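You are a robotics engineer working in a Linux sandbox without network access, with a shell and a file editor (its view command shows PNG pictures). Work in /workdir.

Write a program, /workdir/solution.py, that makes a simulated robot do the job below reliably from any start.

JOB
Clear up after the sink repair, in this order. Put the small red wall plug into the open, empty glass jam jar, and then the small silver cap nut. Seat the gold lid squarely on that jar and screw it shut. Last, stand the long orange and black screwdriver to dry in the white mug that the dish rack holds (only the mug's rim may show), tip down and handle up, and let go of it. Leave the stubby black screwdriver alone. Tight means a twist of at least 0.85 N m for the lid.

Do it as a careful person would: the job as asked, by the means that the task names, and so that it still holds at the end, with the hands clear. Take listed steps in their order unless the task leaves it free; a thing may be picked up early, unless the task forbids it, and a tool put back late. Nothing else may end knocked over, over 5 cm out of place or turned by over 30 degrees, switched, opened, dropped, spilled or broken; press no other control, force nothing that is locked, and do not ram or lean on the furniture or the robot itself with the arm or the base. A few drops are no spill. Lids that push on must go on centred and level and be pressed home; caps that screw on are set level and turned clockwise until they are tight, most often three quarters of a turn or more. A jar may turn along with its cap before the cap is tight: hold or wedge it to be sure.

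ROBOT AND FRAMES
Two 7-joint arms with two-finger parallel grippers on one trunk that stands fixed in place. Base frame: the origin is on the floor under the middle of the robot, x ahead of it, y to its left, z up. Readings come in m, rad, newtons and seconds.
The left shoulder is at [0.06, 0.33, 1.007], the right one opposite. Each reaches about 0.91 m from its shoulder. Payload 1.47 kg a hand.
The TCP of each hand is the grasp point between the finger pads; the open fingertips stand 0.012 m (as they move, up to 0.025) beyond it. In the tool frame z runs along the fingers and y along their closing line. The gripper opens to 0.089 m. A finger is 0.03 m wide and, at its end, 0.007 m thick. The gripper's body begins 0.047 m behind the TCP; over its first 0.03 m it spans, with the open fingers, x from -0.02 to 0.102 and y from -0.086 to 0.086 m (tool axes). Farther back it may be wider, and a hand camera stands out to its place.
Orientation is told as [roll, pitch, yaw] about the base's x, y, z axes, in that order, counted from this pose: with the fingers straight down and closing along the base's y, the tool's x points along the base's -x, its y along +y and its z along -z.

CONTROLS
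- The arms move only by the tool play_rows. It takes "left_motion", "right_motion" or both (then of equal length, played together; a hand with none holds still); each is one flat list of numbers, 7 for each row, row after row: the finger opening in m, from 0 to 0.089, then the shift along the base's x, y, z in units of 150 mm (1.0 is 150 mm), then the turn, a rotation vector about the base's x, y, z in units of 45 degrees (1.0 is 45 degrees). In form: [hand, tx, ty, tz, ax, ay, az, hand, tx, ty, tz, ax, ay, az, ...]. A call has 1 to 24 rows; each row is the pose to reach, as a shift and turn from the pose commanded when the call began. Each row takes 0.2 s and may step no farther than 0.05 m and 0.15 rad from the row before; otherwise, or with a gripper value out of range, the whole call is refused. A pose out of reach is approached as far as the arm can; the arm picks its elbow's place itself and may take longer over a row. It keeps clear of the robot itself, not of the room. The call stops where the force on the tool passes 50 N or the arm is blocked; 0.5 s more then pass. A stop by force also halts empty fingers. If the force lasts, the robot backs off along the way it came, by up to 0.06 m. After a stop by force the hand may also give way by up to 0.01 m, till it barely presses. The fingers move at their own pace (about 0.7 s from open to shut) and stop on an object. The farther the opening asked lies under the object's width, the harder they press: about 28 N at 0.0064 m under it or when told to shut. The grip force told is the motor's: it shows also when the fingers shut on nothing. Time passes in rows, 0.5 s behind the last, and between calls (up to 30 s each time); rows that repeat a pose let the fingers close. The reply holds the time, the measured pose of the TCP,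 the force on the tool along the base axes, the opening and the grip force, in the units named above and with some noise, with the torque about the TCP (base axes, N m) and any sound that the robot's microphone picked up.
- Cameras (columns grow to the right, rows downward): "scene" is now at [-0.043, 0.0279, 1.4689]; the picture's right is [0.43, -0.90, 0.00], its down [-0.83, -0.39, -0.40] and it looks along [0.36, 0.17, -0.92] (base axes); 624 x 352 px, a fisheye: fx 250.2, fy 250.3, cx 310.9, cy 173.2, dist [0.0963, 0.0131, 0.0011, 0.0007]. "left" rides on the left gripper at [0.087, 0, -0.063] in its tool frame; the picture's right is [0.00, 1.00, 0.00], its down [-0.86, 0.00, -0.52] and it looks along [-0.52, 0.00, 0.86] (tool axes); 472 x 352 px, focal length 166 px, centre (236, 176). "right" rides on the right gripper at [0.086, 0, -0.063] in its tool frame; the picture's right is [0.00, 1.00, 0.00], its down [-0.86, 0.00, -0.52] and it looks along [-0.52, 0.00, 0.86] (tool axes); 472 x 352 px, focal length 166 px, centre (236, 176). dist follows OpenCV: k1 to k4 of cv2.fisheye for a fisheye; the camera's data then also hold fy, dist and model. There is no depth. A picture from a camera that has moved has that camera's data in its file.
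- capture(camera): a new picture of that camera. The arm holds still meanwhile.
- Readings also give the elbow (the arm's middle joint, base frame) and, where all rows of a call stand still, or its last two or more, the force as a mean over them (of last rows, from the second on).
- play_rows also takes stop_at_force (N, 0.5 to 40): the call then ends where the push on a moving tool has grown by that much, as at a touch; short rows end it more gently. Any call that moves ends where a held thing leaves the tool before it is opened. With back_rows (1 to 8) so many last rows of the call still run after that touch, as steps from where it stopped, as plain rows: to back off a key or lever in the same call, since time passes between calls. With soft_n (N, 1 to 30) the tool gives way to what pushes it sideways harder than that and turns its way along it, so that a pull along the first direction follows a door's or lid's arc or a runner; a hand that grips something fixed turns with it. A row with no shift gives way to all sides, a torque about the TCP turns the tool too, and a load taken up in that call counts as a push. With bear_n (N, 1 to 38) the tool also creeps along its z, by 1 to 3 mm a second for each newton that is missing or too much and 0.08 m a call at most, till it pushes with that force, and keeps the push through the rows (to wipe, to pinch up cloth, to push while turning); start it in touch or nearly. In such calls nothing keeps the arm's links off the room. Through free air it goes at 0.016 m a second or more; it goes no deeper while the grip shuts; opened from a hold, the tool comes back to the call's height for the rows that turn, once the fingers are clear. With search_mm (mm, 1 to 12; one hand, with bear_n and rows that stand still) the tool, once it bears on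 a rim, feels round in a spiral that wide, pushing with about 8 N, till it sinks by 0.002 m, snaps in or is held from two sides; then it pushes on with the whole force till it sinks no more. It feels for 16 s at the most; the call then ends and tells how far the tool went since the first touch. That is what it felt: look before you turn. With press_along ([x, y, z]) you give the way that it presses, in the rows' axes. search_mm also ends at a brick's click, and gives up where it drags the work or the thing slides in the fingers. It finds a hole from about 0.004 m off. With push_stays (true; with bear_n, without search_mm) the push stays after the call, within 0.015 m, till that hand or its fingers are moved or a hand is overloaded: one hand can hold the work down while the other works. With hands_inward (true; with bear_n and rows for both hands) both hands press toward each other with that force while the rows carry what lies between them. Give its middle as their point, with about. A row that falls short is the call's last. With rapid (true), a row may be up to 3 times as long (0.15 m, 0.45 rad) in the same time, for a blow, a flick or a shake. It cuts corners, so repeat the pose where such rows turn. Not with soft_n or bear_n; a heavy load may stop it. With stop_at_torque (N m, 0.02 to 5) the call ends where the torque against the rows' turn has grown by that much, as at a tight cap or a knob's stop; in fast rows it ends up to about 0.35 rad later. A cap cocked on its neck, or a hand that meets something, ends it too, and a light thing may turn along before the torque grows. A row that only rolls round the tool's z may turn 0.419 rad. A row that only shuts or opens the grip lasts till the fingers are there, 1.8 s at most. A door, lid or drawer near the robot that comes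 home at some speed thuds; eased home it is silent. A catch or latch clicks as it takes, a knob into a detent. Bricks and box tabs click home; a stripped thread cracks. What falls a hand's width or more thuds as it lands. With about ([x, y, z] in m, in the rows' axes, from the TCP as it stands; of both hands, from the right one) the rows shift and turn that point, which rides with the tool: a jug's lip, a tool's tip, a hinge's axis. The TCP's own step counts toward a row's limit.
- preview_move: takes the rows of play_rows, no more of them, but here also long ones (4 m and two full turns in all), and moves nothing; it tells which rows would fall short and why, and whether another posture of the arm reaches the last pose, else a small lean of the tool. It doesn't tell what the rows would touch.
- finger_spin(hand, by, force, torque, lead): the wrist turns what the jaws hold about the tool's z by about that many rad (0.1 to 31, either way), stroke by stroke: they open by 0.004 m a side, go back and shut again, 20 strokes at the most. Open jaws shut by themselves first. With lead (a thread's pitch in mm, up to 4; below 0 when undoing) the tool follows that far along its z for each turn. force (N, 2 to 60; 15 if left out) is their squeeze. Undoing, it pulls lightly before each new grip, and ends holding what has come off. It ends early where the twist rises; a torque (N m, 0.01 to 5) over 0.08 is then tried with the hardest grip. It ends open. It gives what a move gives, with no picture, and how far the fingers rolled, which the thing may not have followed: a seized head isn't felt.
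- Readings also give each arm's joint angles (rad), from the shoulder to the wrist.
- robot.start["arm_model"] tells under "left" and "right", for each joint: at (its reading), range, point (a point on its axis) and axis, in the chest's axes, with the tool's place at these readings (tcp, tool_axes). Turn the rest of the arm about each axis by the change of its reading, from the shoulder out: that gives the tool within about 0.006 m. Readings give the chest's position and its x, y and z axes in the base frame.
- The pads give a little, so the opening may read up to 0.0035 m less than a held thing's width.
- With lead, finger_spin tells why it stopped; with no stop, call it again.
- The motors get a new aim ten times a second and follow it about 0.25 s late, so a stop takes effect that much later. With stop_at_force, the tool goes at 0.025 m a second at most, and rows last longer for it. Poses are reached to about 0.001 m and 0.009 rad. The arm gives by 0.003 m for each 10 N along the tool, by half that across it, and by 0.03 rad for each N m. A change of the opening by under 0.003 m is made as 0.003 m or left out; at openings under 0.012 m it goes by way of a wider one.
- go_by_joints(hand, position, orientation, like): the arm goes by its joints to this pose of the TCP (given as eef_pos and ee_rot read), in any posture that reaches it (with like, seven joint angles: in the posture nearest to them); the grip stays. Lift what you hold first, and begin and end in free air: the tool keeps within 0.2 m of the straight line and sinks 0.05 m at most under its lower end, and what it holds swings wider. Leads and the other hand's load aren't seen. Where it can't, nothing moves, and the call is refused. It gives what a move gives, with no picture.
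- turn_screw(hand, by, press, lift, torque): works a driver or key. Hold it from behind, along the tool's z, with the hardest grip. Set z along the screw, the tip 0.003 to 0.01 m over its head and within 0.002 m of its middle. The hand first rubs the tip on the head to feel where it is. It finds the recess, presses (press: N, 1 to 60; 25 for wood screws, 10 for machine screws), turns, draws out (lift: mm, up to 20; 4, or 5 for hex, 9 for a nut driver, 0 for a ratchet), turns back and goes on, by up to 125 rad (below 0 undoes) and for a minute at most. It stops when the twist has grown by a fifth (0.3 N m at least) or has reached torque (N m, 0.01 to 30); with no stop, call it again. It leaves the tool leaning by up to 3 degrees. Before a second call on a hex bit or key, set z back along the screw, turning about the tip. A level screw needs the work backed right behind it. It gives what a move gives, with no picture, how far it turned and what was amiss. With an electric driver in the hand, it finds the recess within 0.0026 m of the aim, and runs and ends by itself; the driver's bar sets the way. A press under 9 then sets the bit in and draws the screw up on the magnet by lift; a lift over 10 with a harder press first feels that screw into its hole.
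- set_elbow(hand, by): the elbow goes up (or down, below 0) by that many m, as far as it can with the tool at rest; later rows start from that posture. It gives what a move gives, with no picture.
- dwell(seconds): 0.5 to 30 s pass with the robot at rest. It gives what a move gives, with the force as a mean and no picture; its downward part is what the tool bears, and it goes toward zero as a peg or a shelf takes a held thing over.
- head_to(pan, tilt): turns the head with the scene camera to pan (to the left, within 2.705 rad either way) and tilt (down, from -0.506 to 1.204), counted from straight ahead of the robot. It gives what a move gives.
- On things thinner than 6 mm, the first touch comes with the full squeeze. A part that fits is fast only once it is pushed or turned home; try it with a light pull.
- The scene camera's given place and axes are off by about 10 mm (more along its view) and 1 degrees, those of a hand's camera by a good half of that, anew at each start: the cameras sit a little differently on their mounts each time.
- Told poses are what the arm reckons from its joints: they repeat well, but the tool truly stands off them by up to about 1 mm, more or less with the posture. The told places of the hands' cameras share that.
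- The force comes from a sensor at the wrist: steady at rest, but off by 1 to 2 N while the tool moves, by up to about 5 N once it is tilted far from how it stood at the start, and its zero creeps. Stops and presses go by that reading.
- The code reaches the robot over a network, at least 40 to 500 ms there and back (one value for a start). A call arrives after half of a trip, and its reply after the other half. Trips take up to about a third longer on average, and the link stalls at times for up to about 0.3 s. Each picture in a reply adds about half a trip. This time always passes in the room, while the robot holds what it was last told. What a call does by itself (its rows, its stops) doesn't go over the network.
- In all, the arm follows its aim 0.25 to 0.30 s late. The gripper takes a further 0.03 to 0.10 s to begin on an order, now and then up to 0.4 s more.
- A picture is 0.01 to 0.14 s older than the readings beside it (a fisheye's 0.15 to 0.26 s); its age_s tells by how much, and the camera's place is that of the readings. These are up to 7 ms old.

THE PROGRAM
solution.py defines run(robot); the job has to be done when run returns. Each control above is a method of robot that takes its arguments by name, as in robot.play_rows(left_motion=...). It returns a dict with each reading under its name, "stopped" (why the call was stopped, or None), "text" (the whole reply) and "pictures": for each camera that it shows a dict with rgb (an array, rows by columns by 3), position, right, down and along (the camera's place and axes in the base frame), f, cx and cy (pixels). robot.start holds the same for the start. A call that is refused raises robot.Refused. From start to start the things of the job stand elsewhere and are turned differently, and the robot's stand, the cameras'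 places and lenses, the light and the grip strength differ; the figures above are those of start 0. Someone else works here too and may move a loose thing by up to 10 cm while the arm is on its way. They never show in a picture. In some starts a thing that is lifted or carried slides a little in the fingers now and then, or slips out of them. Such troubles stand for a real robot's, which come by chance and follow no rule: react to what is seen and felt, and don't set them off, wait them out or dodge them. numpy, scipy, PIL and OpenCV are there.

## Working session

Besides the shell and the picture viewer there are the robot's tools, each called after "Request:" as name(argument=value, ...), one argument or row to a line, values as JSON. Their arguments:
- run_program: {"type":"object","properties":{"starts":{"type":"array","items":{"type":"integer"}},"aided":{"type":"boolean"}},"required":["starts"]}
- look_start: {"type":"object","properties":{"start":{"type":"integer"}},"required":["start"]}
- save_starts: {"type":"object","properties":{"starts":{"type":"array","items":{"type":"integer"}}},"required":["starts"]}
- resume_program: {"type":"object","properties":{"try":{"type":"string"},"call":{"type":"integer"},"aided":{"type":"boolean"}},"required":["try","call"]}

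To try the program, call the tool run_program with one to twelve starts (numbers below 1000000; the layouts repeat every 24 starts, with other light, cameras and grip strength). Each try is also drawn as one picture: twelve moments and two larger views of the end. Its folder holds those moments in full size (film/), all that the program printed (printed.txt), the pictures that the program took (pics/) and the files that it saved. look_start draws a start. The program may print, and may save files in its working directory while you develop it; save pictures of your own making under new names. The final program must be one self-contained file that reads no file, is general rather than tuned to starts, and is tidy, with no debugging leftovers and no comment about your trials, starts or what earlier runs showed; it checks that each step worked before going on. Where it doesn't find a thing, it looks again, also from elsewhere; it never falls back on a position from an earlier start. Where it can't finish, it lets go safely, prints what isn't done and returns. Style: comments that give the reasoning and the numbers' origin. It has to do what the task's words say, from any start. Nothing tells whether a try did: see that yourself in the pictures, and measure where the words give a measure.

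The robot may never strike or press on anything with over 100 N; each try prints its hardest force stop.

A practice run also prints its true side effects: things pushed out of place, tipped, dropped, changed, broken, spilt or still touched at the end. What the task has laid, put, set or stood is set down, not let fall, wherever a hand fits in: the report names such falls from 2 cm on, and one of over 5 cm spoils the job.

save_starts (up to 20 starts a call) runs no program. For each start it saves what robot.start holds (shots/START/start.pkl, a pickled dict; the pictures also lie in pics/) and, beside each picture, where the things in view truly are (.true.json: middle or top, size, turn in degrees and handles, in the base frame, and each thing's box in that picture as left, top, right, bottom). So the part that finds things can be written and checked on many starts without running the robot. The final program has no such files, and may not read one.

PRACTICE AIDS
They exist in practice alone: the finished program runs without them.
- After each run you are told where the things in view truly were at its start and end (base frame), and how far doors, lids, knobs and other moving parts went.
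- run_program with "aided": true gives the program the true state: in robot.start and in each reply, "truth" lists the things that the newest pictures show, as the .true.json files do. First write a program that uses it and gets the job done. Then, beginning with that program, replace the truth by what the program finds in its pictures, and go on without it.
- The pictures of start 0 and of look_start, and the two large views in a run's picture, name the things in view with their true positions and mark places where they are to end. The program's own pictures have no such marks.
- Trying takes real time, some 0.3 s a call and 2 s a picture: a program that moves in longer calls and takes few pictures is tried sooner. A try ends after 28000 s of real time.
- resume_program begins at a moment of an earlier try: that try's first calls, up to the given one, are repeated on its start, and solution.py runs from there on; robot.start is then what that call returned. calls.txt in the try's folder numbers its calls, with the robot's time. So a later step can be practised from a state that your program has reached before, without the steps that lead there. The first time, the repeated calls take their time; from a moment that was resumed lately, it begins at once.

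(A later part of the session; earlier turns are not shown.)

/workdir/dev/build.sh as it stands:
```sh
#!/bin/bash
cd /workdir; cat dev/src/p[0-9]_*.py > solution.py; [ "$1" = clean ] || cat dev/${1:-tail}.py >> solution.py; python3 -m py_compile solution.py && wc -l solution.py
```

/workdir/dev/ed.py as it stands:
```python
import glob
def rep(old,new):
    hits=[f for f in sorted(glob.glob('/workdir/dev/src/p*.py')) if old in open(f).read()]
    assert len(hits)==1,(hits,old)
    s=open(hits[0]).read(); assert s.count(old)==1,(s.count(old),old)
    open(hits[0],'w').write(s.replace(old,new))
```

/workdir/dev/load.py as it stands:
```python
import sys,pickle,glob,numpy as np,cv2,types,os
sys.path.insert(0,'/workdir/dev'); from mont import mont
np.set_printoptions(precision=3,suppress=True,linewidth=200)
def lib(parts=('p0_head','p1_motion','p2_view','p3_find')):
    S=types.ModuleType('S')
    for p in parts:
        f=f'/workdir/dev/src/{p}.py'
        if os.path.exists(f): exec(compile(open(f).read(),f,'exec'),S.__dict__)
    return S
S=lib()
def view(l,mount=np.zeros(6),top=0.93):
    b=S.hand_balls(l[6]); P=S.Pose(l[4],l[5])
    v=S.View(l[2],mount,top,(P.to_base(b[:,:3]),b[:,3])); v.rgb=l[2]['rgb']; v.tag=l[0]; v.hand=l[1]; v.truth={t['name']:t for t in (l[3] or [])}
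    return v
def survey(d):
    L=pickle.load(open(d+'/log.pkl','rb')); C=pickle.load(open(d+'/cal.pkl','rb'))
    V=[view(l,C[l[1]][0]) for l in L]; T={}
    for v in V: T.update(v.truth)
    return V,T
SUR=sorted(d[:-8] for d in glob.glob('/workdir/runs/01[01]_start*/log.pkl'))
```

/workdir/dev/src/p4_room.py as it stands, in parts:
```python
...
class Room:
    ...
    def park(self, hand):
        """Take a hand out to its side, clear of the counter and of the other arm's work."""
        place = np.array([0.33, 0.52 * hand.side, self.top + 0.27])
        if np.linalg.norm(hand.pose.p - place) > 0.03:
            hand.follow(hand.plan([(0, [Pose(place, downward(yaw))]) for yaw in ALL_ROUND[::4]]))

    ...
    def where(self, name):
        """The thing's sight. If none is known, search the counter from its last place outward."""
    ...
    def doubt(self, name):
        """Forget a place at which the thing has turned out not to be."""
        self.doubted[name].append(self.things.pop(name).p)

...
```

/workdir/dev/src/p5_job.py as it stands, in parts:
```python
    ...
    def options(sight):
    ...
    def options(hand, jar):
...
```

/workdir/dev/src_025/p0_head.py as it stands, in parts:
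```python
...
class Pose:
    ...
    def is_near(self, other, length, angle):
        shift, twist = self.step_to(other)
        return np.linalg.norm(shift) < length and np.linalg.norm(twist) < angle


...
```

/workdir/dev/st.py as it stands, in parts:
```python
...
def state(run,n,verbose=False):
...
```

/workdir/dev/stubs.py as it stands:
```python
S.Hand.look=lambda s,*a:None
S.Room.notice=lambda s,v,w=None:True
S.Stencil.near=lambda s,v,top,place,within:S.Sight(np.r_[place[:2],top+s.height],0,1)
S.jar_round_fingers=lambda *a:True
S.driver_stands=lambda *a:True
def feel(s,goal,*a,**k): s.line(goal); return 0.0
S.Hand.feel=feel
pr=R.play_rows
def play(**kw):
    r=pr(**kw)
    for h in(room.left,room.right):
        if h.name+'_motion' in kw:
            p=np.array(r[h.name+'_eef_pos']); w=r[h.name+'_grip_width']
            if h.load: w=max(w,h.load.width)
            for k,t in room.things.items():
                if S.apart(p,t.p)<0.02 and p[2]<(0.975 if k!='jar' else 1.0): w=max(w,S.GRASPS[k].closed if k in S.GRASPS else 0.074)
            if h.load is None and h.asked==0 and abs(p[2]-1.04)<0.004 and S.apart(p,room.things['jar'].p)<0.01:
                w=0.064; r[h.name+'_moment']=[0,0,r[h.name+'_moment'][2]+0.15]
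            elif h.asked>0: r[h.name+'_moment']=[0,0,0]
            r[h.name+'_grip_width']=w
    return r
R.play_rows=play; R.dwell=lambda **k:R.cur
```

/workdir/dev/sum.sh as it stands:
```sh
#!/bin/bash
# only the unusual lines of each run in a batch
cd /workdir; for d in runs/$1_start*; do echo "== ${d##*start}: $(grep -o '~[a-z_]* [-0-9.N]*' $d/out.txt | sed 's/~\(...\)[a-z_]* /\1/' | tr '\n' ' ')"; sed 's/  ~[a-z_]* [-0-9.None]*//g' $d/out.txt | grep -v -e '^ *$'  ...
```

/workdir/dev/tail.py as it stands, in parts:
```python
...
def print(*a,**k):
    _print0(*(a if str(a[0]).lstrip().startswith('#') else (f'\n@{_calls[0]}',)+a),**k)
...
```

View /tmp/m.png

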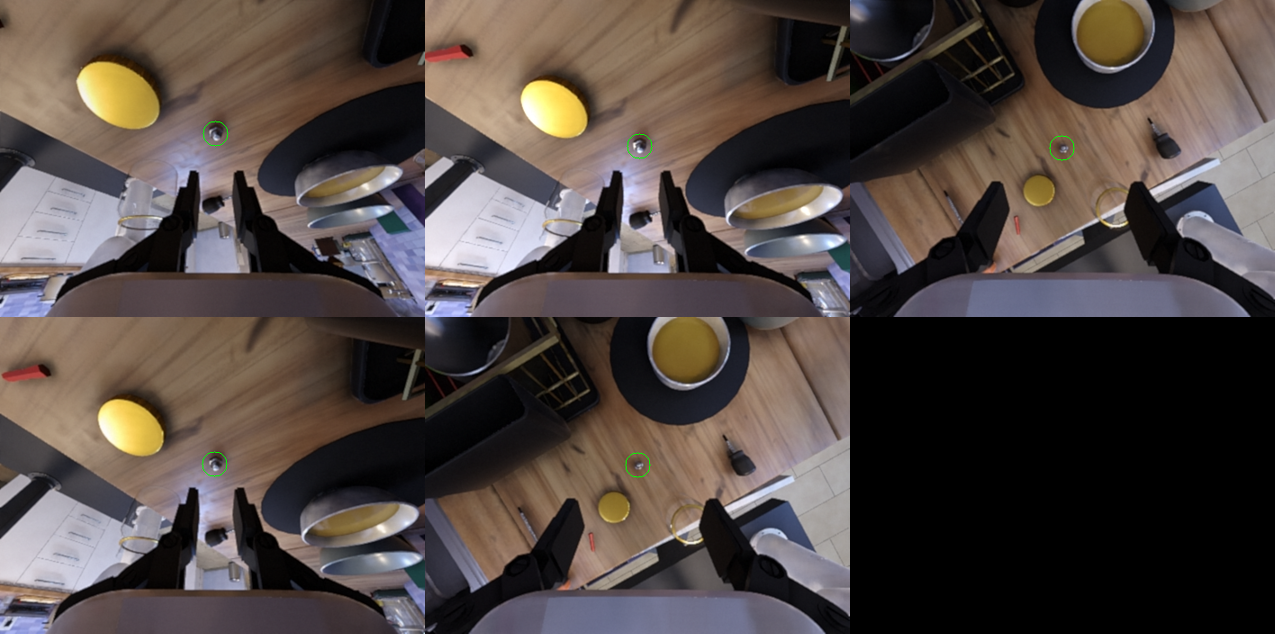

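```bash
cd /workdir && cat > /tmp/e9.py <<'EOF'
import sys; sys.path.insert(0,'/workdir/dev')
from ed import rep
rep('''    for _ in range(6):
        sight = room.where(name)
        room.park(hand.other)
        plan = hand.plan(options(sight), **how)
''','''    blind = []      # poses from which it did not show; a glare hides it only from one side
    for _ in range(6):
        sight = room.where(name)
        room.park(hand.other)
        plan = hand.plan([(cost + 2 * any(poses[0].is_near(pose, 0.1, 0.9) for pose in blind), poses)
                          for cost, poses in options(sight)], **how)
''')
rep('''            room.doubt(name)
            continue
''','''            room.doubt(name)
            blind.append(hand.pose)
            continue
''')
EOF
python3 /tmp/e9.py; dev/build.sh; OMP_NUM_THREADS=1 python3 dev/t_plan.py 0,14,20
```

```text
1743 solution.py
0 [0.74 0.2 ] plug FAIL(put_in_jar:261 the plug does not show in the ja) | nut FAIL(put_in_jar:261 the nut does not show in the jar) | seat FAIL(seat_lid:357 the lid does not show on the jar) | screw 1.4 | driver FAIL(look_at_mug:475 the left hand has no room to loo) calls 108 cpu 8
14 [0.78 0.15] plug FAIL(put_in_jar:261 the plug does not show in the ja) | nut FAIL(put_in_jar:261 the nut does not show in the jar) | seat FAIL(seat_lid:357 the lid does not show on the jar) | screw 1.4 | driver FAIL(look_at_mug:475 the left hand has no room to loo) calls 121 cpu 9
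20 [0.78 0.2 ] plug FAIL(put_in_jar:261 the plug does not show in the ja) | nut FAIL(put_in_jar:261 the nut does not show in the jar) | seat FAIL(seat_lid:357 the lid does not show on the jar) | screw 1.0 | driver FAIL(look_at_mug:475 the left hand has no room to loo) calls 119 cpu 9
```

Request:
run_program(
  starts=[14,16,17,19,22,23,30,37,39,44],
  aided=true,
)

```text
start 14: the program ran to its end; ended at 305 s after 177 calls; force stops 0; side effects: none; picture: runs/028_start14/film.png
truly, at the start (base frame, m): wall plug middle [0.492, 0.052, 0.935], turned 60.0 degrees; empty jam jar middle [0.494, -0.191, 0.979], turned -93.0 degrees; cap nut middle [0.443, 0.024, 0.938], turned 156.0 degrees; cross screwdriver middle [0.592, 0.122, 0.945], turned 114.0 degrees; lid middle [0.52, -0.04, 0.937], turned 0.0 degrees; stubby screwdriver middle [0.49, -0.31, 0.946], turned 0.0 degrees
truly, at the end (base frame, m): wall plug middle [0.508, -0.201, 0.938], turned -2.0 degrees; empty jam jar middle [0.494, -0.191, 0.979], turned -93.0 degrees; cap nut middle [0.476, -0.201, 0.942], turned 19.0 degrees; cross screwdriver middle [0.757, 0.131, 1.063], turned 24.0 degrees; stubby screwdriver middle [0.49, -0.31, 0.946], turned 0.0 degrees; lid middle [0.494, -0.191, 1.024], turned -136.0 degrees
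truly, parts that move: glass wall cupboard flap turns from 0 (shut) to 85 (open) degrees: 0 at the start, 0 to 0 on the way, 0 at the end; sink tap spout turns from 0 (shut) to 60 (open) degrees: 0 at the start, 0 to 0 on the way, 0 at the end; sink tap lever turns from 0 (shut) to 40 (open) degrees: 0 at the start, 0 to 0 on the way, 0 at the end

start 16: the program ran to its end; ended at 326 s after 181 calls; force stops 0; side effects: none; picture: runs/028_start16/film.png
truly, at the start (base frame, m): wall plug middle [0.53, 0.078, 0.935], turned -70.0 degrees; empty jam jar middle [0.481, -0.171, 0.979], turned -28.0 degrees; cap nut middle [0.587, -0.122, 0.938], turned -124.0 degrees; cross screwdriver middle [0.52, 0.14, 0.945], turned 0.0 degrees; lid middle [0.52, -0.04, 0.937], turned 0.0 degrees; stubby screwdriver middle [0.49, -0.31, 0.946], turned 0.0 degrees
truly, at the end (base frame, m): wall plug middle [0.457, -0.163, 0.938], turned 62.0 degrees; empty jam jar middle [0.477, -0.172, 0.979], turned -36.0 degrees; cap nut middle [0.477, -0.174, 0.942], turned -136.0 degrees; cross screwdriver middle [0.755, 0.131, 1.063], turned 24.0 degrees; stubby screwdriver middle [0.49, -0.31, 0.946], turned 0.0 degrees; lid middle [0.477, -0.172, 1.024], turned -145.0 degrees
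truly, parts that move: glass wall cupboard flap turns from 0 (shut) to 85 (open) degrees: 0 at the start, 0 to 0 on the way, 0 at the end; sink tap spout turns from 0 (shut) to 60 (open) degrees: 0 at the start, 0 to 0 on the way, 0 at the end; sink tap lever turns from 0 (shut) to 40 (open) degrees: 0 at the start, 0 to 0 on the way, 0 at the end

start 17: the program ran to its end; ended at 349 s after 187 calls; force stops 0; side effects: none; picture: runs/028_start17/film.png
truly, at the start (base frame, m): wall plug middle [0.451, 0.005, 0.935], turned 22.0 degrees; empty jam jar middle [0.446, -0.178, 0.979], turned 119.0 degrees; cap nut middle [0.515, -0.101, 0.938], turned -19.0 degrees; cross screwdriver middle [0.52, 0.14, 0.945], turned 0.0 degrees; stubby screwdriver middle [0.49, -0.31, 0.946], turned 0.0 degrees; lid middle [0.52, -0.04, 0.937], turned 0.0 degrees
truly, at the end (base frame, m): wall plug middle [0.45, -0.179, 0.938], turned -111.0 degrees; empty jam jar middle [0.446, -0.18, 0.979], turned 119.0 degrees; cap nut middle [0.432, -0.166, 0.942], turned 139.0 degrees; cross screwdriver middle [0.756, 0.131, 1.062], turned 19.0 degrees; stubby screwdriver middle [0.49, -0.31, 0.946], turned 0.0 degrees; lid middle [0.446, -0.18, 1.024], turned -108.0 degrees
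truly, parts that move: glass wall cupboard flap turns from 0 (shut) to 85 (open) degrees: 0 at the start, 0 to 0 on the way, 0 at the end; sink tap spout turns from 0 (shut) to 60 (open) degrees: 0 at the start, 0 to 0 on the way, 0 at the end; sink tap lever turns from 0 (shut) to 40 (open) degrees: 0 at the start, 0 to 0 on the way, 0 at the end

start 19: the program ran to its end; ended at 358 s after 193 calls; force stops 0; side effects: none; picture: runs/028_start19/film.png
truly, at the start (base frame, m): wall plug middle [0.393, -0.094, 0.935], turned -55.0 degrees; empty jam jar middle [0.465, -0.129, 0.979], turned -87.0 degrees; cap nut middle [0.565, -0.087, 0.938], turned 7.0 degrees; cross screwdriver middle [0.413, 0.132, 0.945], turned -75.0 degrees; stubby screwdriver middle [0.44, -0.31, 0.946], turned 0.0 degrees; lid middle [0.47, -0.04, 0.937], turned 0.0 degrees; dip bowl middle [0.655, -0.305, 0.96], turned 0.0 degrees; mug middle [0.737, 0.164, 1.005], turned 100.0 degrees
truly, at the end (base frame, m): wall plug middle [0.447, -0.122, 0.938], turned 162.0 degrees; empty jam jar middle [0.465, -0.128, 0.979], turned -87.0 degrees; cap nut middle [0.467, -0.125, 0.942], turned -19.0 degrees; cross screwdriver middle [0.707, 0.131, 1.062], turned 24.0 degrees; stubby screwdriver middle [0.44, -0.31, 0.946], turned 0.0 degrees; grey bowl middle [0.685, -0.503, 0.962], turned 0.0 degrees; lid middle [0.465, -0.128, 1.024], turned -105.0 degrees
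truly, parts that move: glass wall cupboard flap turns from 0 (shut) to 85 (open) degrees: 0 at the start, 0 to 0 on the way, 0 at the end; sink tap spout turns from 0 (shut) to 60 (open) degrees: 0 at the start, 0 to 0 on the way, 0 at the end; sink tap lever turns from 0 (shut) to 40 (open) degrees: 0 at the start, 0 to 0 on the way, 0 at the end

start 22: the program ran to its end; ended at 319 s after 180 calls; force stops 0; side effects: none; picture: runs/028_start22/film.png
truly, at the start (base frame, m): wall plug middle [0.583, -0.034, 0.935], turned 139.0 degrees; empty jam jar middle [0.487, -0.143, 0.979], turned 130.0 degrees; cap nut middle [0.427, -0.001, 0.938], turned 151.0 degrees; cross screwdriver middle [0.578, 0.148, 0.945], turned 103.0 degrees; lid middle [0.52, -0.04, 0.937], turned 0.0 degrees; stubby screwdriver middle [0.49, -0.31, 0.946], turned 0.0 degrees
truly, at the end (base frame, m): wall plug middle [0.491, -0.137, 0.938], turned 117.0 degrees; empty jam jar middle [0.487, -0.144, 0.979], turned 127.0 degrees; cap nut middle [0.502, -0.16, 0.942], turned -62.0 degrees; cross screwdriver middle [0.757, 0.13, 1.062], turned 25.0 degrees; stubby screwdriver middle [0.49, -0.31, 0.946], turned 0.0 degrees; lid middle [0.487, -0.144, 1.024], turned -140.0 degrees
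truly, parts that move: glass wall cupboard flap turns from 0 (shut) to 85 (open) degrees: 0 at the start, 0 to 0 on the way, 0 at the end; sink tap spout turns from 0 (shut) to 60 (open) degrees: 0 at the start, 0 to 0 on the way, 0 at the end; sink tap lever turns from 0 (shut) to 40 (open) degrees: 0 at the start, 0 to 0 on the way, 0 at the end

start 23: the program ran to its end; ended at 338 s after 173 calls; force stops 0; side effects: none; picture: runs/028_start23/film.png
truly, at the start (base frame, m): wall plug middle [0.446, 0.041, 0.935], turned 152.0 degrees; empty jam jar middle [0.482, -0.138, 0.979], turned -116.0 degrees; cap nut middle [0.609, -0.146, 0.938], turned 103.0 degrees; cross screwdriver middle [0.594, 0.126, 0.945], turned 121.0 degrees; lid middle [0.52, -0.04, 0.937], turned 0.0 degrees
truly, at the end (base frame, m): wall plug middle [0.487, -0.14, 0.938], turned 141.0 degrees; empty jam jar middle [0.481, -0.139, 0.979], turned -116.0 degrees; cross screwdriver middle [0.758, 0.131, 1.063], turned 22.0 degrees; stubby screwdriver middle [0.49, -0.31, 0.946], turned 0.0 degrees; lid middle [0.481, -0.139, 1.024], turned -100.0 degrees
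truly, parts that move: glass wall cupboard flap turns from 0 (shut) to 85 (open) degrees: 0 at the start, 0 to 0 on the way, 0 at the end; sink tap spout turns from 0 (shut) to 60 (open) degrees: 0 at the start, 0 to 0 on the way, 0 at the end; sink tap lever turns from 0 (shut) to 40 (open) degrees: 0 at the start, 0 to 0 on the way, 0 at the end

start 30: the program ran to its end; ended at 365 s after 183 calls; force stops 0; side effects: none; picture: runs/028_start30/film.png
truly, at the start (base frame, m): wall plug middle [0.398, -0.042, 0.935], turned -148.0 degrees; empty jam jar middle [0.444, -0.218, 0.979], turned -76.0 degrees; cap nut middle [0.566, -0.16, 0.938], turned 169.0 degrees; cross screwdriver middle [0.452, 0.105, 0.945], turned 134.0 degrees; stubby screwdriver middle [0.44, -0.36, 0.946], turned 0.0 degrees; lid middle [0.47, -0.09, 0.937], turned 0.0 degrees; dip bowl middle [0.655, -0.355, 0.96], turned 0.0 degrees
truly, at the end (base frame, m): wall plug middle [0.457, -0.201, 0.938], turned -43.0 degrees; empty jam jar middle [0.442, -0.218, 0.979], turned -77.0 degrees; cap nut middle [0.434, -0.226, 0.942], turned 140.0 degrees; cross screwdriver middle [0.707, 0.077, 1.063], turned 10.0 degrees; stubby screwdriver middle [0.44, -0.36, 0.946], turned 0.0 degrees; lid middle [0.442, -0.218, 1.024], turned -139.0 degrees; pistachio middle [0.653, -0.541, 0.942], turned -100.0 degrees; pistachio middle [0.667, -0.523, 0.942], turned 174.0 degrees; pistachio middle [0.674, -0.534, 0.941], turned -148.0 degrees; grey bowl middle [0.685, -0.553, 0.962], turned 0.0 degrees; pistachio middle [0.685, -0.519, 0.943], turned 116.0 degrees; dip bowl middle [0.655, -0.355, 0.96], turned 0.0 degrees; pistachio middle [0.697, -0.52, 0.942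], turned 145.0 degrees
truly, parts that move: sink tap spout turns from 0 (shut) to 60 (open) degrees: 0 at the start, 0 to 0 on the way, 0 at the end; glass wall cupboard flap turns from 0 (shut) to 85 (open) degrees: 0 at the start, 0 to 0 on the way, 0 at the end; sink tap lever turns from 0 (shut) to 40 (open) degrees: 0 at the start, 0 to 0 on the way, 0 at the end

start 37: the program ran to its end; ended at 346 s after 196 calls; force stops 0; side effects: none; picture: runs/028_start37/film.png
truly, at the start (base frame, m): wall plug middle [0.423, 0.072, 0.935], turned -145.0 degrees; empty jam jar middle [0.516, -0.209, 0.979], turned -8.0 degrees; cap nut middle [0.588, -0.099, 0.938], turned -31.0 degrees; cross screwdriver middle [0.533, 0.155, 0.945], turned 164.0 degrees; stubby screwdriver middle [0.49, -0.31, 0.946], turned 0.0 degrees; lid middle [0.52, -0.04, 0.937], turned 0.0 degrees
truly, at the end (base frame, m): wall plug middle [0.538, -0.206, 0.938], turned -174.0 degrees; empty jam jar middle [0.515, -0.21, 0.979], turned -9.0 degrees; cap nut middle [0.499, -0.216, 0.942], turned -60.0 degrees; cross screwdriver middle [0.756, 0.13, 1.062], turned 22.0 degrees; stubby screwdriver middle [0.49, -0.31, 0.946], turned 0.0 degrees; lid middle [0.515, -0.21, 1.024], turned -138.0 degrees
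truly, parts that move: glass wall cupboard flap turns from 0 (shut) to 85 (open) degrees: 0 at the start, 0 to 0 on the way, 0 at the end; sink tap spout turns from 0 (shut) to 60 (open) degrees: 0 at the start, 0 to 0 on the way, 0 at the end; sink tap lever turns from 0 (shut) to 40 (open) degrees: 0 at the start, 0 to 0 on the way, 0 at the end

start 39: the program ran to its end; ended at 335 s after 192 calls; force stops 0; side effects: none; picture: runs/028_start39/film.png
truly, at the start (base frame, m): empty jam jar middle [0.512, -0.219, 0.979], turned 30.0 degrees; cross screwdriver middle [0.57, 0.14, 0.945], turned 0.0 degrees
truly, at the end (base frame, m): wall plug middle [0.522, -0.23, 0.938], turned 44.0 degrees; empty jam jar middle [0.506, -0.216, 0.979], turned 16.0 degrees; cap nut middle [0.498, -0.211, 0.942], turned -22.0 degrees; cross screwdriver middle [0.817, 0.131, 1.052], turned 21.0 degrees; stubby screwdriver middle [0.54, -0.31, 0.946], turned 0.0 degrees; lid middle [0.506, -0.216, 1.024], turned -117.0 degrees
truly, parts that move: glass wall cupboard flap turns from 0 (shut) to 85 (open) degrees: 0 at the start, 0 to 0 on the way, 0 at the end; sink tap spout turns from 0 (shut) to 60 (open) degrees: 0 at the start, 0 to 0 on the way, 0 at the end; sink tap lever turns from 0 (shut) to 40 (open) degrees: 0 at the start, 0 to 0 on the way, 0 at the end

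start 44: the program ran to its end; ended at 894 s after 459 calls; force stops 0; side effects: none; picture: runs/028_start44/film.png
truly, at the start (base frame, m): wall plug middle [0.422, 0.134, 0.935], turned -76.0 degrees; empty jam jar middle [0.449, -0.171, 0.979], turned -32.0 degrees; cross screwdriver middle [0.489, 0.203, 0.945], turned -166.0 degrees; stubby screwdriver middle [0.49, -0.26, 0.946], turned 0.0 degrees; lid middle [0.52, 0.01, 0.937], turned 0.0 degrees
truly, at the end (base frame, m): empty jam jar middle [0.449, -0.173, 0.979], turned -32.0 degrees; cross screwdriver middle [0.696, 0.066, 1.036], turned 106.0 degrees; stubby screwdriver middle [0.49, -0.26, 0.946], turned 0.0 degrees; lid middle [0.449, -0.173, 1.024], turned -133.0 degrees
truly, parts that move: glass wall cupboard flap turns from 0 (shut) to 85 (open) degrees: 0 at the start, 0 to 0 on the way, 0 at the end; sink tap spout turns from 0 (shut) to 60 (open) degrees: 0 at the start, 0 to 0 on the way, 0 at the end; sink tap lever turns from 0 (shut) to 40 (open) degrees: 0 at the start, 0 to 0 on the way, 0 at the end
```

```bash
cd /workdir && dev/sum.sh 028 170
```

```text
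== 14: tak-1.7 tak0.2 tak0.1 low0.5 lid0.1 tak-0.3 sta1.4 sta-3.7 
@141 grip 27.6 .06 .02 | .07 .06 | .29 .42 .56 .70 .80 .95 | .93 1.00 |
#176 true driver [0.592, 0.122, 0.945] -> [0.757, 0.131, 1.063] yaw 24.0 tilt 87
== 16: tak-0.2 tak-0.0 tak-0.3 low0.4 lid0.7 tak0.5 sta0.5 sta0.2 
@146 grip 24.9 .05 .05 | .07 .07 | .22 .40 .52 .58 .78 .64 | .72 .92 .99 .99 1.18 |
#158 true am jar [0.479, -0.173, 0.979] -> [0.477, -0.172, 0.979] yaw -36.0 tilt 0
#180 true driver [0.52, 0.14, 0.945] -> [0.755, 0.131, 1.063] yaw 24.0 tilt 92
== 17: tak-1.2 tak-0.0 tak-0.2 tak0.3 low4.1 lid0.5 tak0.0 sta0.4 sta-0.2 
@62 Trying to put the cap nut into the jar: the fingers closed to 0 mm, which is not the nut.
#66 true ap nut [0.515, -0.101, 0.938] -> [0.438, -0.082, 0.938] yaw -32.0 tilt 0
@152 grip 27.6 .05 .05 .06 .06 | .23 .37 .55 .63 .78 .92 1.00 |
#186 true driver [0.52, 0.14, 0.945] -> [0.756, 0.131, 1.062] yaw 19.0 tilt 92
== 19: tak-0.5 lay0.0 tak0.6 tak-0.2 tak-0.2 low0.4 lid0.7 tak-0.4 sta2.3 sta-1.0 
#54 true l plug [0.393, -0.094, 0.935] -> [0.519, 0.068, 0.934] yaw -29.0 tilt 30
@159 grip 28.2 .03 .05 .04 | .07 .28 .40 .57 .69 .68 .60 | .83 .97 1.00 |
#192 true driver [0.413, 0.132, 0.945] -> [0.707, 0.131, 1.062] yaw 24.0 tilt 91
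== 22: tak-0.7 tak0.2 tak0.1 low0.5 lid0.5 tak1.0 sta0.8 sta-1.6 
@144 grip 28.0 .06 .03 | .07 .06 | .24 .42 .55 .66 .74 .89 | .77 .96 .97 1.13 |
#179 true driver [0.578, 0.148, 0.945] -> [0.757, 0.13, 1.062] yaw 25.0 tilt 90
== 23: tak-1.6 tak-0.3 tak0.2 low1.8 lid0.6 tak1.0 sta1.6 sta-2.8 
@137 grip 27.4 .06 .05 .06 | .06 .28 .44 .54 .65 .77 .85 | .77 1.01 |
#172 true driver [0.594, 0.126, 0.945] -> [0.758, 0.131, 1.063] yaw 22.0 tilt 87
== 30: tak-1.0 tak0.1 tak-0.1 low0.8 lid0.5 tak-0.3 sta0.7 sta0.6 
@146 grip 27.4 .06 .06 | .04 .04 | .29 .39 .55 .64 .73 .83 | .41 .75 .92 .96 .69 |
#182 true driver [0.452, 0.105, 0.945] -> [0.707, 0.077, 1.063] yaw 10.0 tilt 91
== 37: tak-1.0 tak0.2 tak-0.0 low0.9 lid0.5 tak0.6 lay0.0 tak-0.3 sta2.4 sta-1.4 
@143 grip 28.1 .05 .06 | .05 .06 | .20 .37 .54 .68 .79 .93 | .82 .99 .93 |
#174 true driver [0.533, 0.155, 0.945] -> [0.543, 0.062, 0.945] yaw -60.0 tilt 0
   #180 refused {'hand': 'left', 'position': [0.568, 0.031, 1.13], 'orientation': [0.026, 1.4, 2.218], 'like': [0.173, -0.146, 0.231, 2.193, 2.023, 0.616, -2.169]} from [
#194 true driver [0.543, 0.062, 0.945] -> [0.756, 0.13, 1.062] yaw 22.0 tilt 93
== 39: tak-1.8 tak-0.1 tak0.2 low-9.4 low0.6 lid0.4 tak-0.9 sta2.2 sta0.2 
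   #112 posture off 0.56 [ 1.077  0.478  0.194  2.007  0.907 -1.053 -0.573]
@155 grip 26.9 .06 .07 | .07 .07 | .27 .41 .51 .68 .59 .70 | .40 .48 .78 .66 .55 .65 .39 .91 1.00 |
#166 true am jar [0.512, -0.219, 0.979] -> [0.506, -0.216, 0.979] yaw 16.0 tilt 0
   #175 refused {'hand': 'left', 'position': [0.611, 0.017, 1.131], 'orientation': [-0.019, 1.397, -2.911], 'like': [0.611, 0.132, 0.191, 1.909, -1.67, 1.041, 2.009]} fro
#189 true driver [0.57, 0.14, 0.945] -> [0.817, 0.131, 1.052] yaw 21.0 tilt 115
== 44: tak-0.4 tak-0.0 tak0.1 low0.6 lid0.1 tak-0.4 
#72 true ap nut [0.449, -0.171, 1.001] -> [0.439, -0.17, 0.949] yaw -56.0 tilt 2
@132 grip 27.7 .03 -0.01 .04 .05 | .29 .42 .53 .66 .82 .93 1.01 |
@168 Trying to stand the screwdriver in the mug: the left hand did not get through: stopped in row 2 (left hand): the force on the tool changed by as much as was asked; t
@170 While clearing the left hand: the driver slipped out of the fingers.
#174 true driver [0.489, 0.203, 0.945] -> [0.696, 0.066, 1.036] yaw 106.0 tilt 95
@197 Trying to stand the screwdriver in the mug: the driver was not found.
@203 Trying to stand the screwdriver in the mug: there is no room to take the driver.
@232 Trying to stand the screwdriver in the mug: the driver was not found.
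@260 Trying to stand the screwdriver in the mug: the driver was not found.
@288 Trying to stand the screwdriver in the mug: the driver was not found.
@317 Trying to stand the screwdriver in the mug: the driver was not found.
@346 Trying to stand the screwdriver in the mug: the driver was not found.
@374 Trying to stand the screwdriver in the mug: the driver was not found.
@402 Trying to stand the screwdriver in the mug: the driver was not found.
@430 Trying to stand the screwdriver in the mug: the driver was not found.
@458 Trying to stand the screwdriver in the mug: the driver was not found.
@459 Not done: stand the screwdriver in the mug.
```

```bash
cd /workdir && sed -i 's/S.Hand.look=lambda s,\*a:None/S.Hand.look=lambda s,*a:True/' dev/stubs.py; python3 dev/calls.py runs/028_start44 150 172; grep -n 'held driver' runs/028_start44/out.txt; ls runs/028_start44/film; cat dev/calls.py
```

```text
150 264s go_b l   [0.542  0.2414 1.0708] [-0.06  0.    2.82] F [ 0.2  0.  -0.2] M [0.01 0.03 0.  ] w 0.058 0.1 
151 268s go_b l   [0.5287 0.2132 1.0429] [ 0.   -0.17  0.06] F [-0.1  0.  -0.2] M [ 0.   -0.01  0.  ] w 0.058 0.1 
152 269s play l (1, 0.058)  [0.5289 0.2133 1.0429] [ 0.   -0.17  0.07] F [ 0.   0.  -0.1] M [0.01 0.   0.  ] w 0.058 0.0 
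154 274s go_b l   [0.5264 0.2136 1.1903] [-0.19  0.21  2.03] F [ 0.1 -0.1 -0.1] M [ 0.01  0.01 -0.01] w 0.058 0.1 
155 276s go_b l   [0.5502 0.2198 1.0424] [ 0.   -0.05 -2.89] F [ 0.4 -0.1 -0.2] M [0.03 0.05 0.  ] w 0.058 0.1 
156 277s play l (1, 0.058)  [0.5501 0.2198 1.0427] [ 0.   -0.05 -2.9 ] F [ 0.2 -0.2  0.1] M [0.04 0.02 0.  ] w 0.058 0.0 
158 279s play l (1, 0.058)  [0.5519 0.218  1.0412] [ 0.   -0.05 -2.9 ] F [ 0.4 -0.2 -0.1] M [ 0.03  0.05 -0.01] w 0.058 0.2 
159 283s play l (9, 0.058) {'stop_at_force': 3.0} [0.5478 0.2171 0.9582] [-0.01 -0.05 -2.9 ] F [ 0.2 -0.2  0. ] M [0.03 0.02 0.  ] w 0.058 0.1 
160 285s play l (11, 0.058) {'stop_at_force': 3.0} [0.548  0.2173 0.9524] [-0.   -0.04 -2.9 ] F [ 0.1 -0.1  0.8] M [0.02 0.03 0.  ] w 0.058 0.0 stopped in row 8 (left ha
161 286s play l (1, 0.058)  [0.5477 0.2172 0.9568] [ 0.   -0.05 -2.91] F [ 0.   0.  -0.4] M [ 0.01  0.01 -0.01] w 0.058 0.0 
162 288s play l (1, 0.0)  [0.548  0.2176 0.9572] [ 0.   -0.05 -2.9 ] F [ 0.2 -0.2 -0.2] M [0.04 0.03 0.  ] w 0.0333 27.9 
163 290s play l (6, 0.0)  [0.5513 0.2179 1.0415] [ 0.   -0.06 -2.91] F [ 0.3 -0.2 -1.2] M [0.04 0.01 0.  ] w 0.0333 27.6 
164 296s go_b l   [0.5531 0.1053 1.1646] [0.82 1.05 2.89] F [ 0.4 -1.  -1. ] M [-0.03  0.02  0.04] w 0.0328 27.2 
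165 299s go_b l   [0.5676 0.0772 1.1328] [0.06 1.53 2.26] F [ 0.6 -1.8  5.2] M [-0.29  0.01  0.12] w 0.0255 26.2 
166 300s play l (4, 0.0)  [0.5667 0.0798 1.2757] [0.07 1.51 2.26] F [ 0.5 -0.9 -0.4] M [-0.03  0.06  0.05] w 0.0255 26.4 
167 302s play l (7, 0.0)  [0.7766 0.2084 1.2803] [0.23 1.51 2.42] F [-1.4 -1.   0.9] M [-0.06  0.41  0.05] w 0.0255 27.9 
168 303s play l (11, 0.0) {'stop_at_force': 3} [0.7766 0.2079 1.2774] [0.02 1.52 2.21] F [-0.1 -1.4  0.7] M [-0.14  0.19  0.09] w 0.026 27.7 stopped in row 2 (left ha
169 304s play l (1, 0.0)  [0.7775 0.2089 1.2793] [-0.01  1.52  2.19] F [-0.5 -0.7 -0.1] M [0.01 0.26 0.02] w 0.026 27.9 
170 307s play l (17, 0.0)  [0.6265 0.1149 1.2787] [0.   1.52 2.19] F [ 0.8 -0.7  0.5] M [-0.03  0.07  0.04] w 0.0 22.7 stopped in row 13 (left h
171 309s play l (5, 0.0)  [0.5674 0.0786 1.2788] [-0.01  1.52  2.18] F [ 0.4 -0.9  0.4] M [-0.03  0.05  0.06] w 0.0 22.0 
172 311s go_b l   [0.7467 0.2274 1.1646] [-0.    0.97  2.44] F [ 0.2 -0.8  0.5] M [0.04 0.06 0.08] w 0.0 22.3 
00_0s.png
01_36s.png
02_86s.png
03_122s.png
04_158s.png
05_218s.png
06_274s.png
07_385s.png
08_476s.png
09_652s.png
10_766s.png
11_894s.png
import pickle,sys,numpy as np
np.set_printoptions(precision=4,suppress=True,linewidth=220)
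C=pickle.load(open(sys.argv[1]+'/calls.pkl','rb')); a,b=int(sys.argv[2]),int(sys.argv[3])
for n,c,k,r in C:
    if a<=n<=b:
        hs=[k['hand']] if 'hand' in k else [h for h in('left','right') if h+'_motion' in k] or ['left']
        for h in hs:
            ex={x:y for x,y in k.items() if 'motion' not in x and x not in('hand','position','orientation','like')}
            m=k.get(h+'_motion'); 
            print(n,'%.0fs'%r['time'],c[:4],h[0],(len(m)//7,round(m[-7],4)) if m else '',ex or '',np.array(r[h+'_eef_pos']),np.round(r[h+'_ee_rot'],2),'F',np.round(r[h+'_force'],1),'M',np.round(r[h+'_moment'],2),'w',r[h+'_grip_width'],r[h+'_finger_force'],(r['stopped'] or '')[:25])
```

View /workdir/runs/028_start44/film.png

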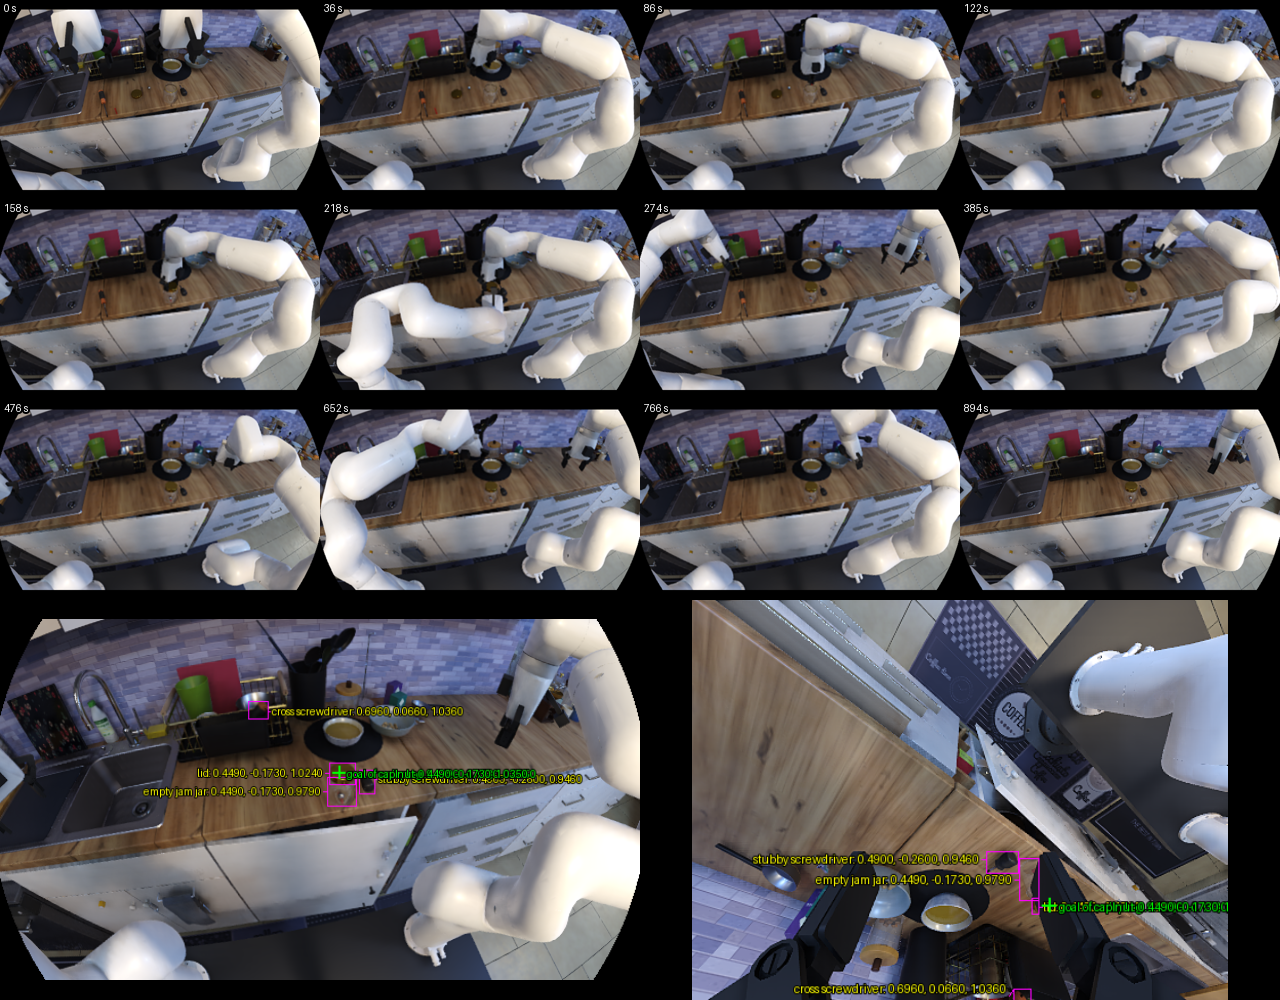

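```bash
cd /workdir && cat > dev/widths.py <<'EOF'
"""widths.py glob name: opening while the thing is held"""
import sys,glob,pickle
for d in sorted(glob.glob('/workdir/runs/'+sys.argv[1])):
    C=pickle.load(open(d+'/calls.pkl','rb')); ST=pickle.load(open(d+'/state.pkl','rb')); out=[]; last=None; was=False
    for n,c,k,r in C:
        held=[(h,v[2]) for h,v in ST[n]['hands'].items() if v[2] and v[2][0]==sys.argv[2]]
        if held:
            h,l=held[0]; w=round(r[h+'_grip_width']*1000,1)
            if not was: t0=r['time']; out.append('| %.1f'%(l[3]*1000)); last=l[3]*1000
            if abs(w-last)>0.5: out.append('%.1f@%d(%.0fs,z%.2f)'%(w,n,r['time']-t0,r[h+'_eef_pos'][2])); last=w
        was=bool(held)
    print(d[-11:],*out)
EOF
python3 dev/widths.py '02[258]_*' driver; python3 dev/calls.py runs/028_start39 176 190 | cut -c1-175
```

```text
022_start10 | 33.7
022_start13 | 33.7 0.0@156(0s,z1.03) | 33.2 | 33.7
022_start15 | 33.5 0.0@166(9s,z1.26) | 33.2 32.5@179(0s,z1.04) 0.0@180(2s,z1.03) | 34.1 33.5@192(0s,z1.04)
022_start18 | 34.4
/022_start2 | 34.0 0.0@186(0s,z1.03) | 32.8 0.0@205(2s,z1.03) | 30.0 0.0@218(0s,z1.04) | 33.5 32.8@230(0s,z1.04)
022_start21 | 33.3 32.5@251(8s,z1.13)
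/022_start4 | 33.5 | 32.0
/022_start5 | 34.4
025_start25 | 34.0
025_start27 | 33.5
025_start30 | 33.3 0.0@168(11s,z1.25) | 33.6 0.0@187(13s,z1.28)
025_start31 | 33.2
025_start32 | 33.3
025_start33 | 33.1
025_start35 | 33.1
025_start36 | 33.6 0.0@183(0s,z1.02) | 33.6 32.8@200(9s,z1.28) 31.9@203(19s,z1.13)
028_start14 | 33.6
028_start16 | 33.1
028_start17 | 33.1 31.9@174(10s,z1.13)
028_start19 | 34.4
028_start22 | 32.0
028_start23 | 33.6
028_start30 | 32.9 31.9@169(10s,z1.15)
028_start37 | 33.3 | 33.9
028_start39 | 33.5
028_start44 | 33.3 32.8@164(6s,z1.16) 25.5@165(9s,z1.13) 0.0@170(18s,z1.28)
176 302s go_b l   [0.5677 0.1369 1.0636] [-0.75 -0.28  1.9 ] F [ 0.9 -0.8 -0.9] M [0.04 0.1  0.11] w 0.0335 27.6 
177 305s go_b l   [0.6102 0.0168 1.1301] [-0.02  1.39 -2.91] F [ 2.  -1.2 -0.5] M [0.01 0.12 0.22] w 0.0335 27.9 
178 308s play l (4, 0.0)  [0.611  0.0165 1.2812] [-0.02  1.4  -2.91] F [ 2.1 -1.5 -0.4] M [0.01 0.14 0.26] w 0.0335 27.2 
179 310s play l (7, 0.0)  [0.8202 0.1462 1.282 ] [-0.01  1.4  -2.9 ] F [ 1.4 -1.7  0.1] M [0.01 0.16 0.26] w 0.0335 28.0 
180 314s play l (11, 0.0) {'stop_at_force': 3} [0.8046 0.1394 1.1766] [-0.42  1.5   2.97] F [ 2.  -1.6 -0.3] M [-0.02  0.11  0.29] w 0.0335 27.9 
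181 318s play l (12, 0.0) {'stop_at_force': 3} [0.7847 0.1209 1.1232] [-2.38  1.51  1.02] F [ 2.1 -1.7 -0.2] M [-0.06  0.1   0.3 ] w 0.0335 28.0 
182 320s play l (18, 0.0) {'stop_at_force': 2} [0.7775 0.121  1.1232] [-2.4   1.51  1.  ] F [ 2.7 -1.9  0.2] M [-0.06  0.09  0.32] w 0.0335 27.9 stopped in row 7 (left ha
183 320s play l (1, 0.0)  [0.7787 0.1212 1.1229] [-2.37  1.51  1.02] F [ 2.5 -1.8 -0.2] M [-0.05  0.1   0.33] w 0.0335 27.9 
184 323s play l (11, 0.0) {'stop_at_force': 3.0} [0.7791 0.1214 1.1153] [-2.46  1.5   0.93] F [ 2.4 -1.9  1.5] M [-0.03  0.06  0.34] w 0.0335 27.4 stopped in row 9 (left ha
185 324s play l (1, 0.0385)  [0.7784 0.1212 1.1151] [-2.46  1.5   0.93] F [ 2.2 -1.6  0.7] M [-0.05  0.09  0.31] w 0.0382 0.1 
186 326s play l (1, 0.0535)  [0.7784 0.1211 1.1152] [-2.46  1.5   0.93] F [ 2.2 -1.6  0.7] M [-0.05  0.09  0.3 ] w 0.0534 0.1 
187 327s play l (6, 0.0535)  [0.7015 0.1018 1.1213] [-2.44  1.5   0.95] F [ 2.5 -1.8  0.5] M [-0.05  0.05  0.33] w 0.0534 0.0 
188 330s dwel l  {'seconds': 2} [0.7017 0.1019 1.1212] [-2.44  1.5   0.95] F [ 2.5 -1.8  0.6] M [-0.05  0.07  0.33] w 0.0534 0.0 
190 333s go_b l   [0.6015 0.4147 1.1897] [ 0.82  0.52 -0.91] F [ 1.4 -0.4  0.3] M [0.01 0.14 0.17] w 0.0534 0.1 
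```

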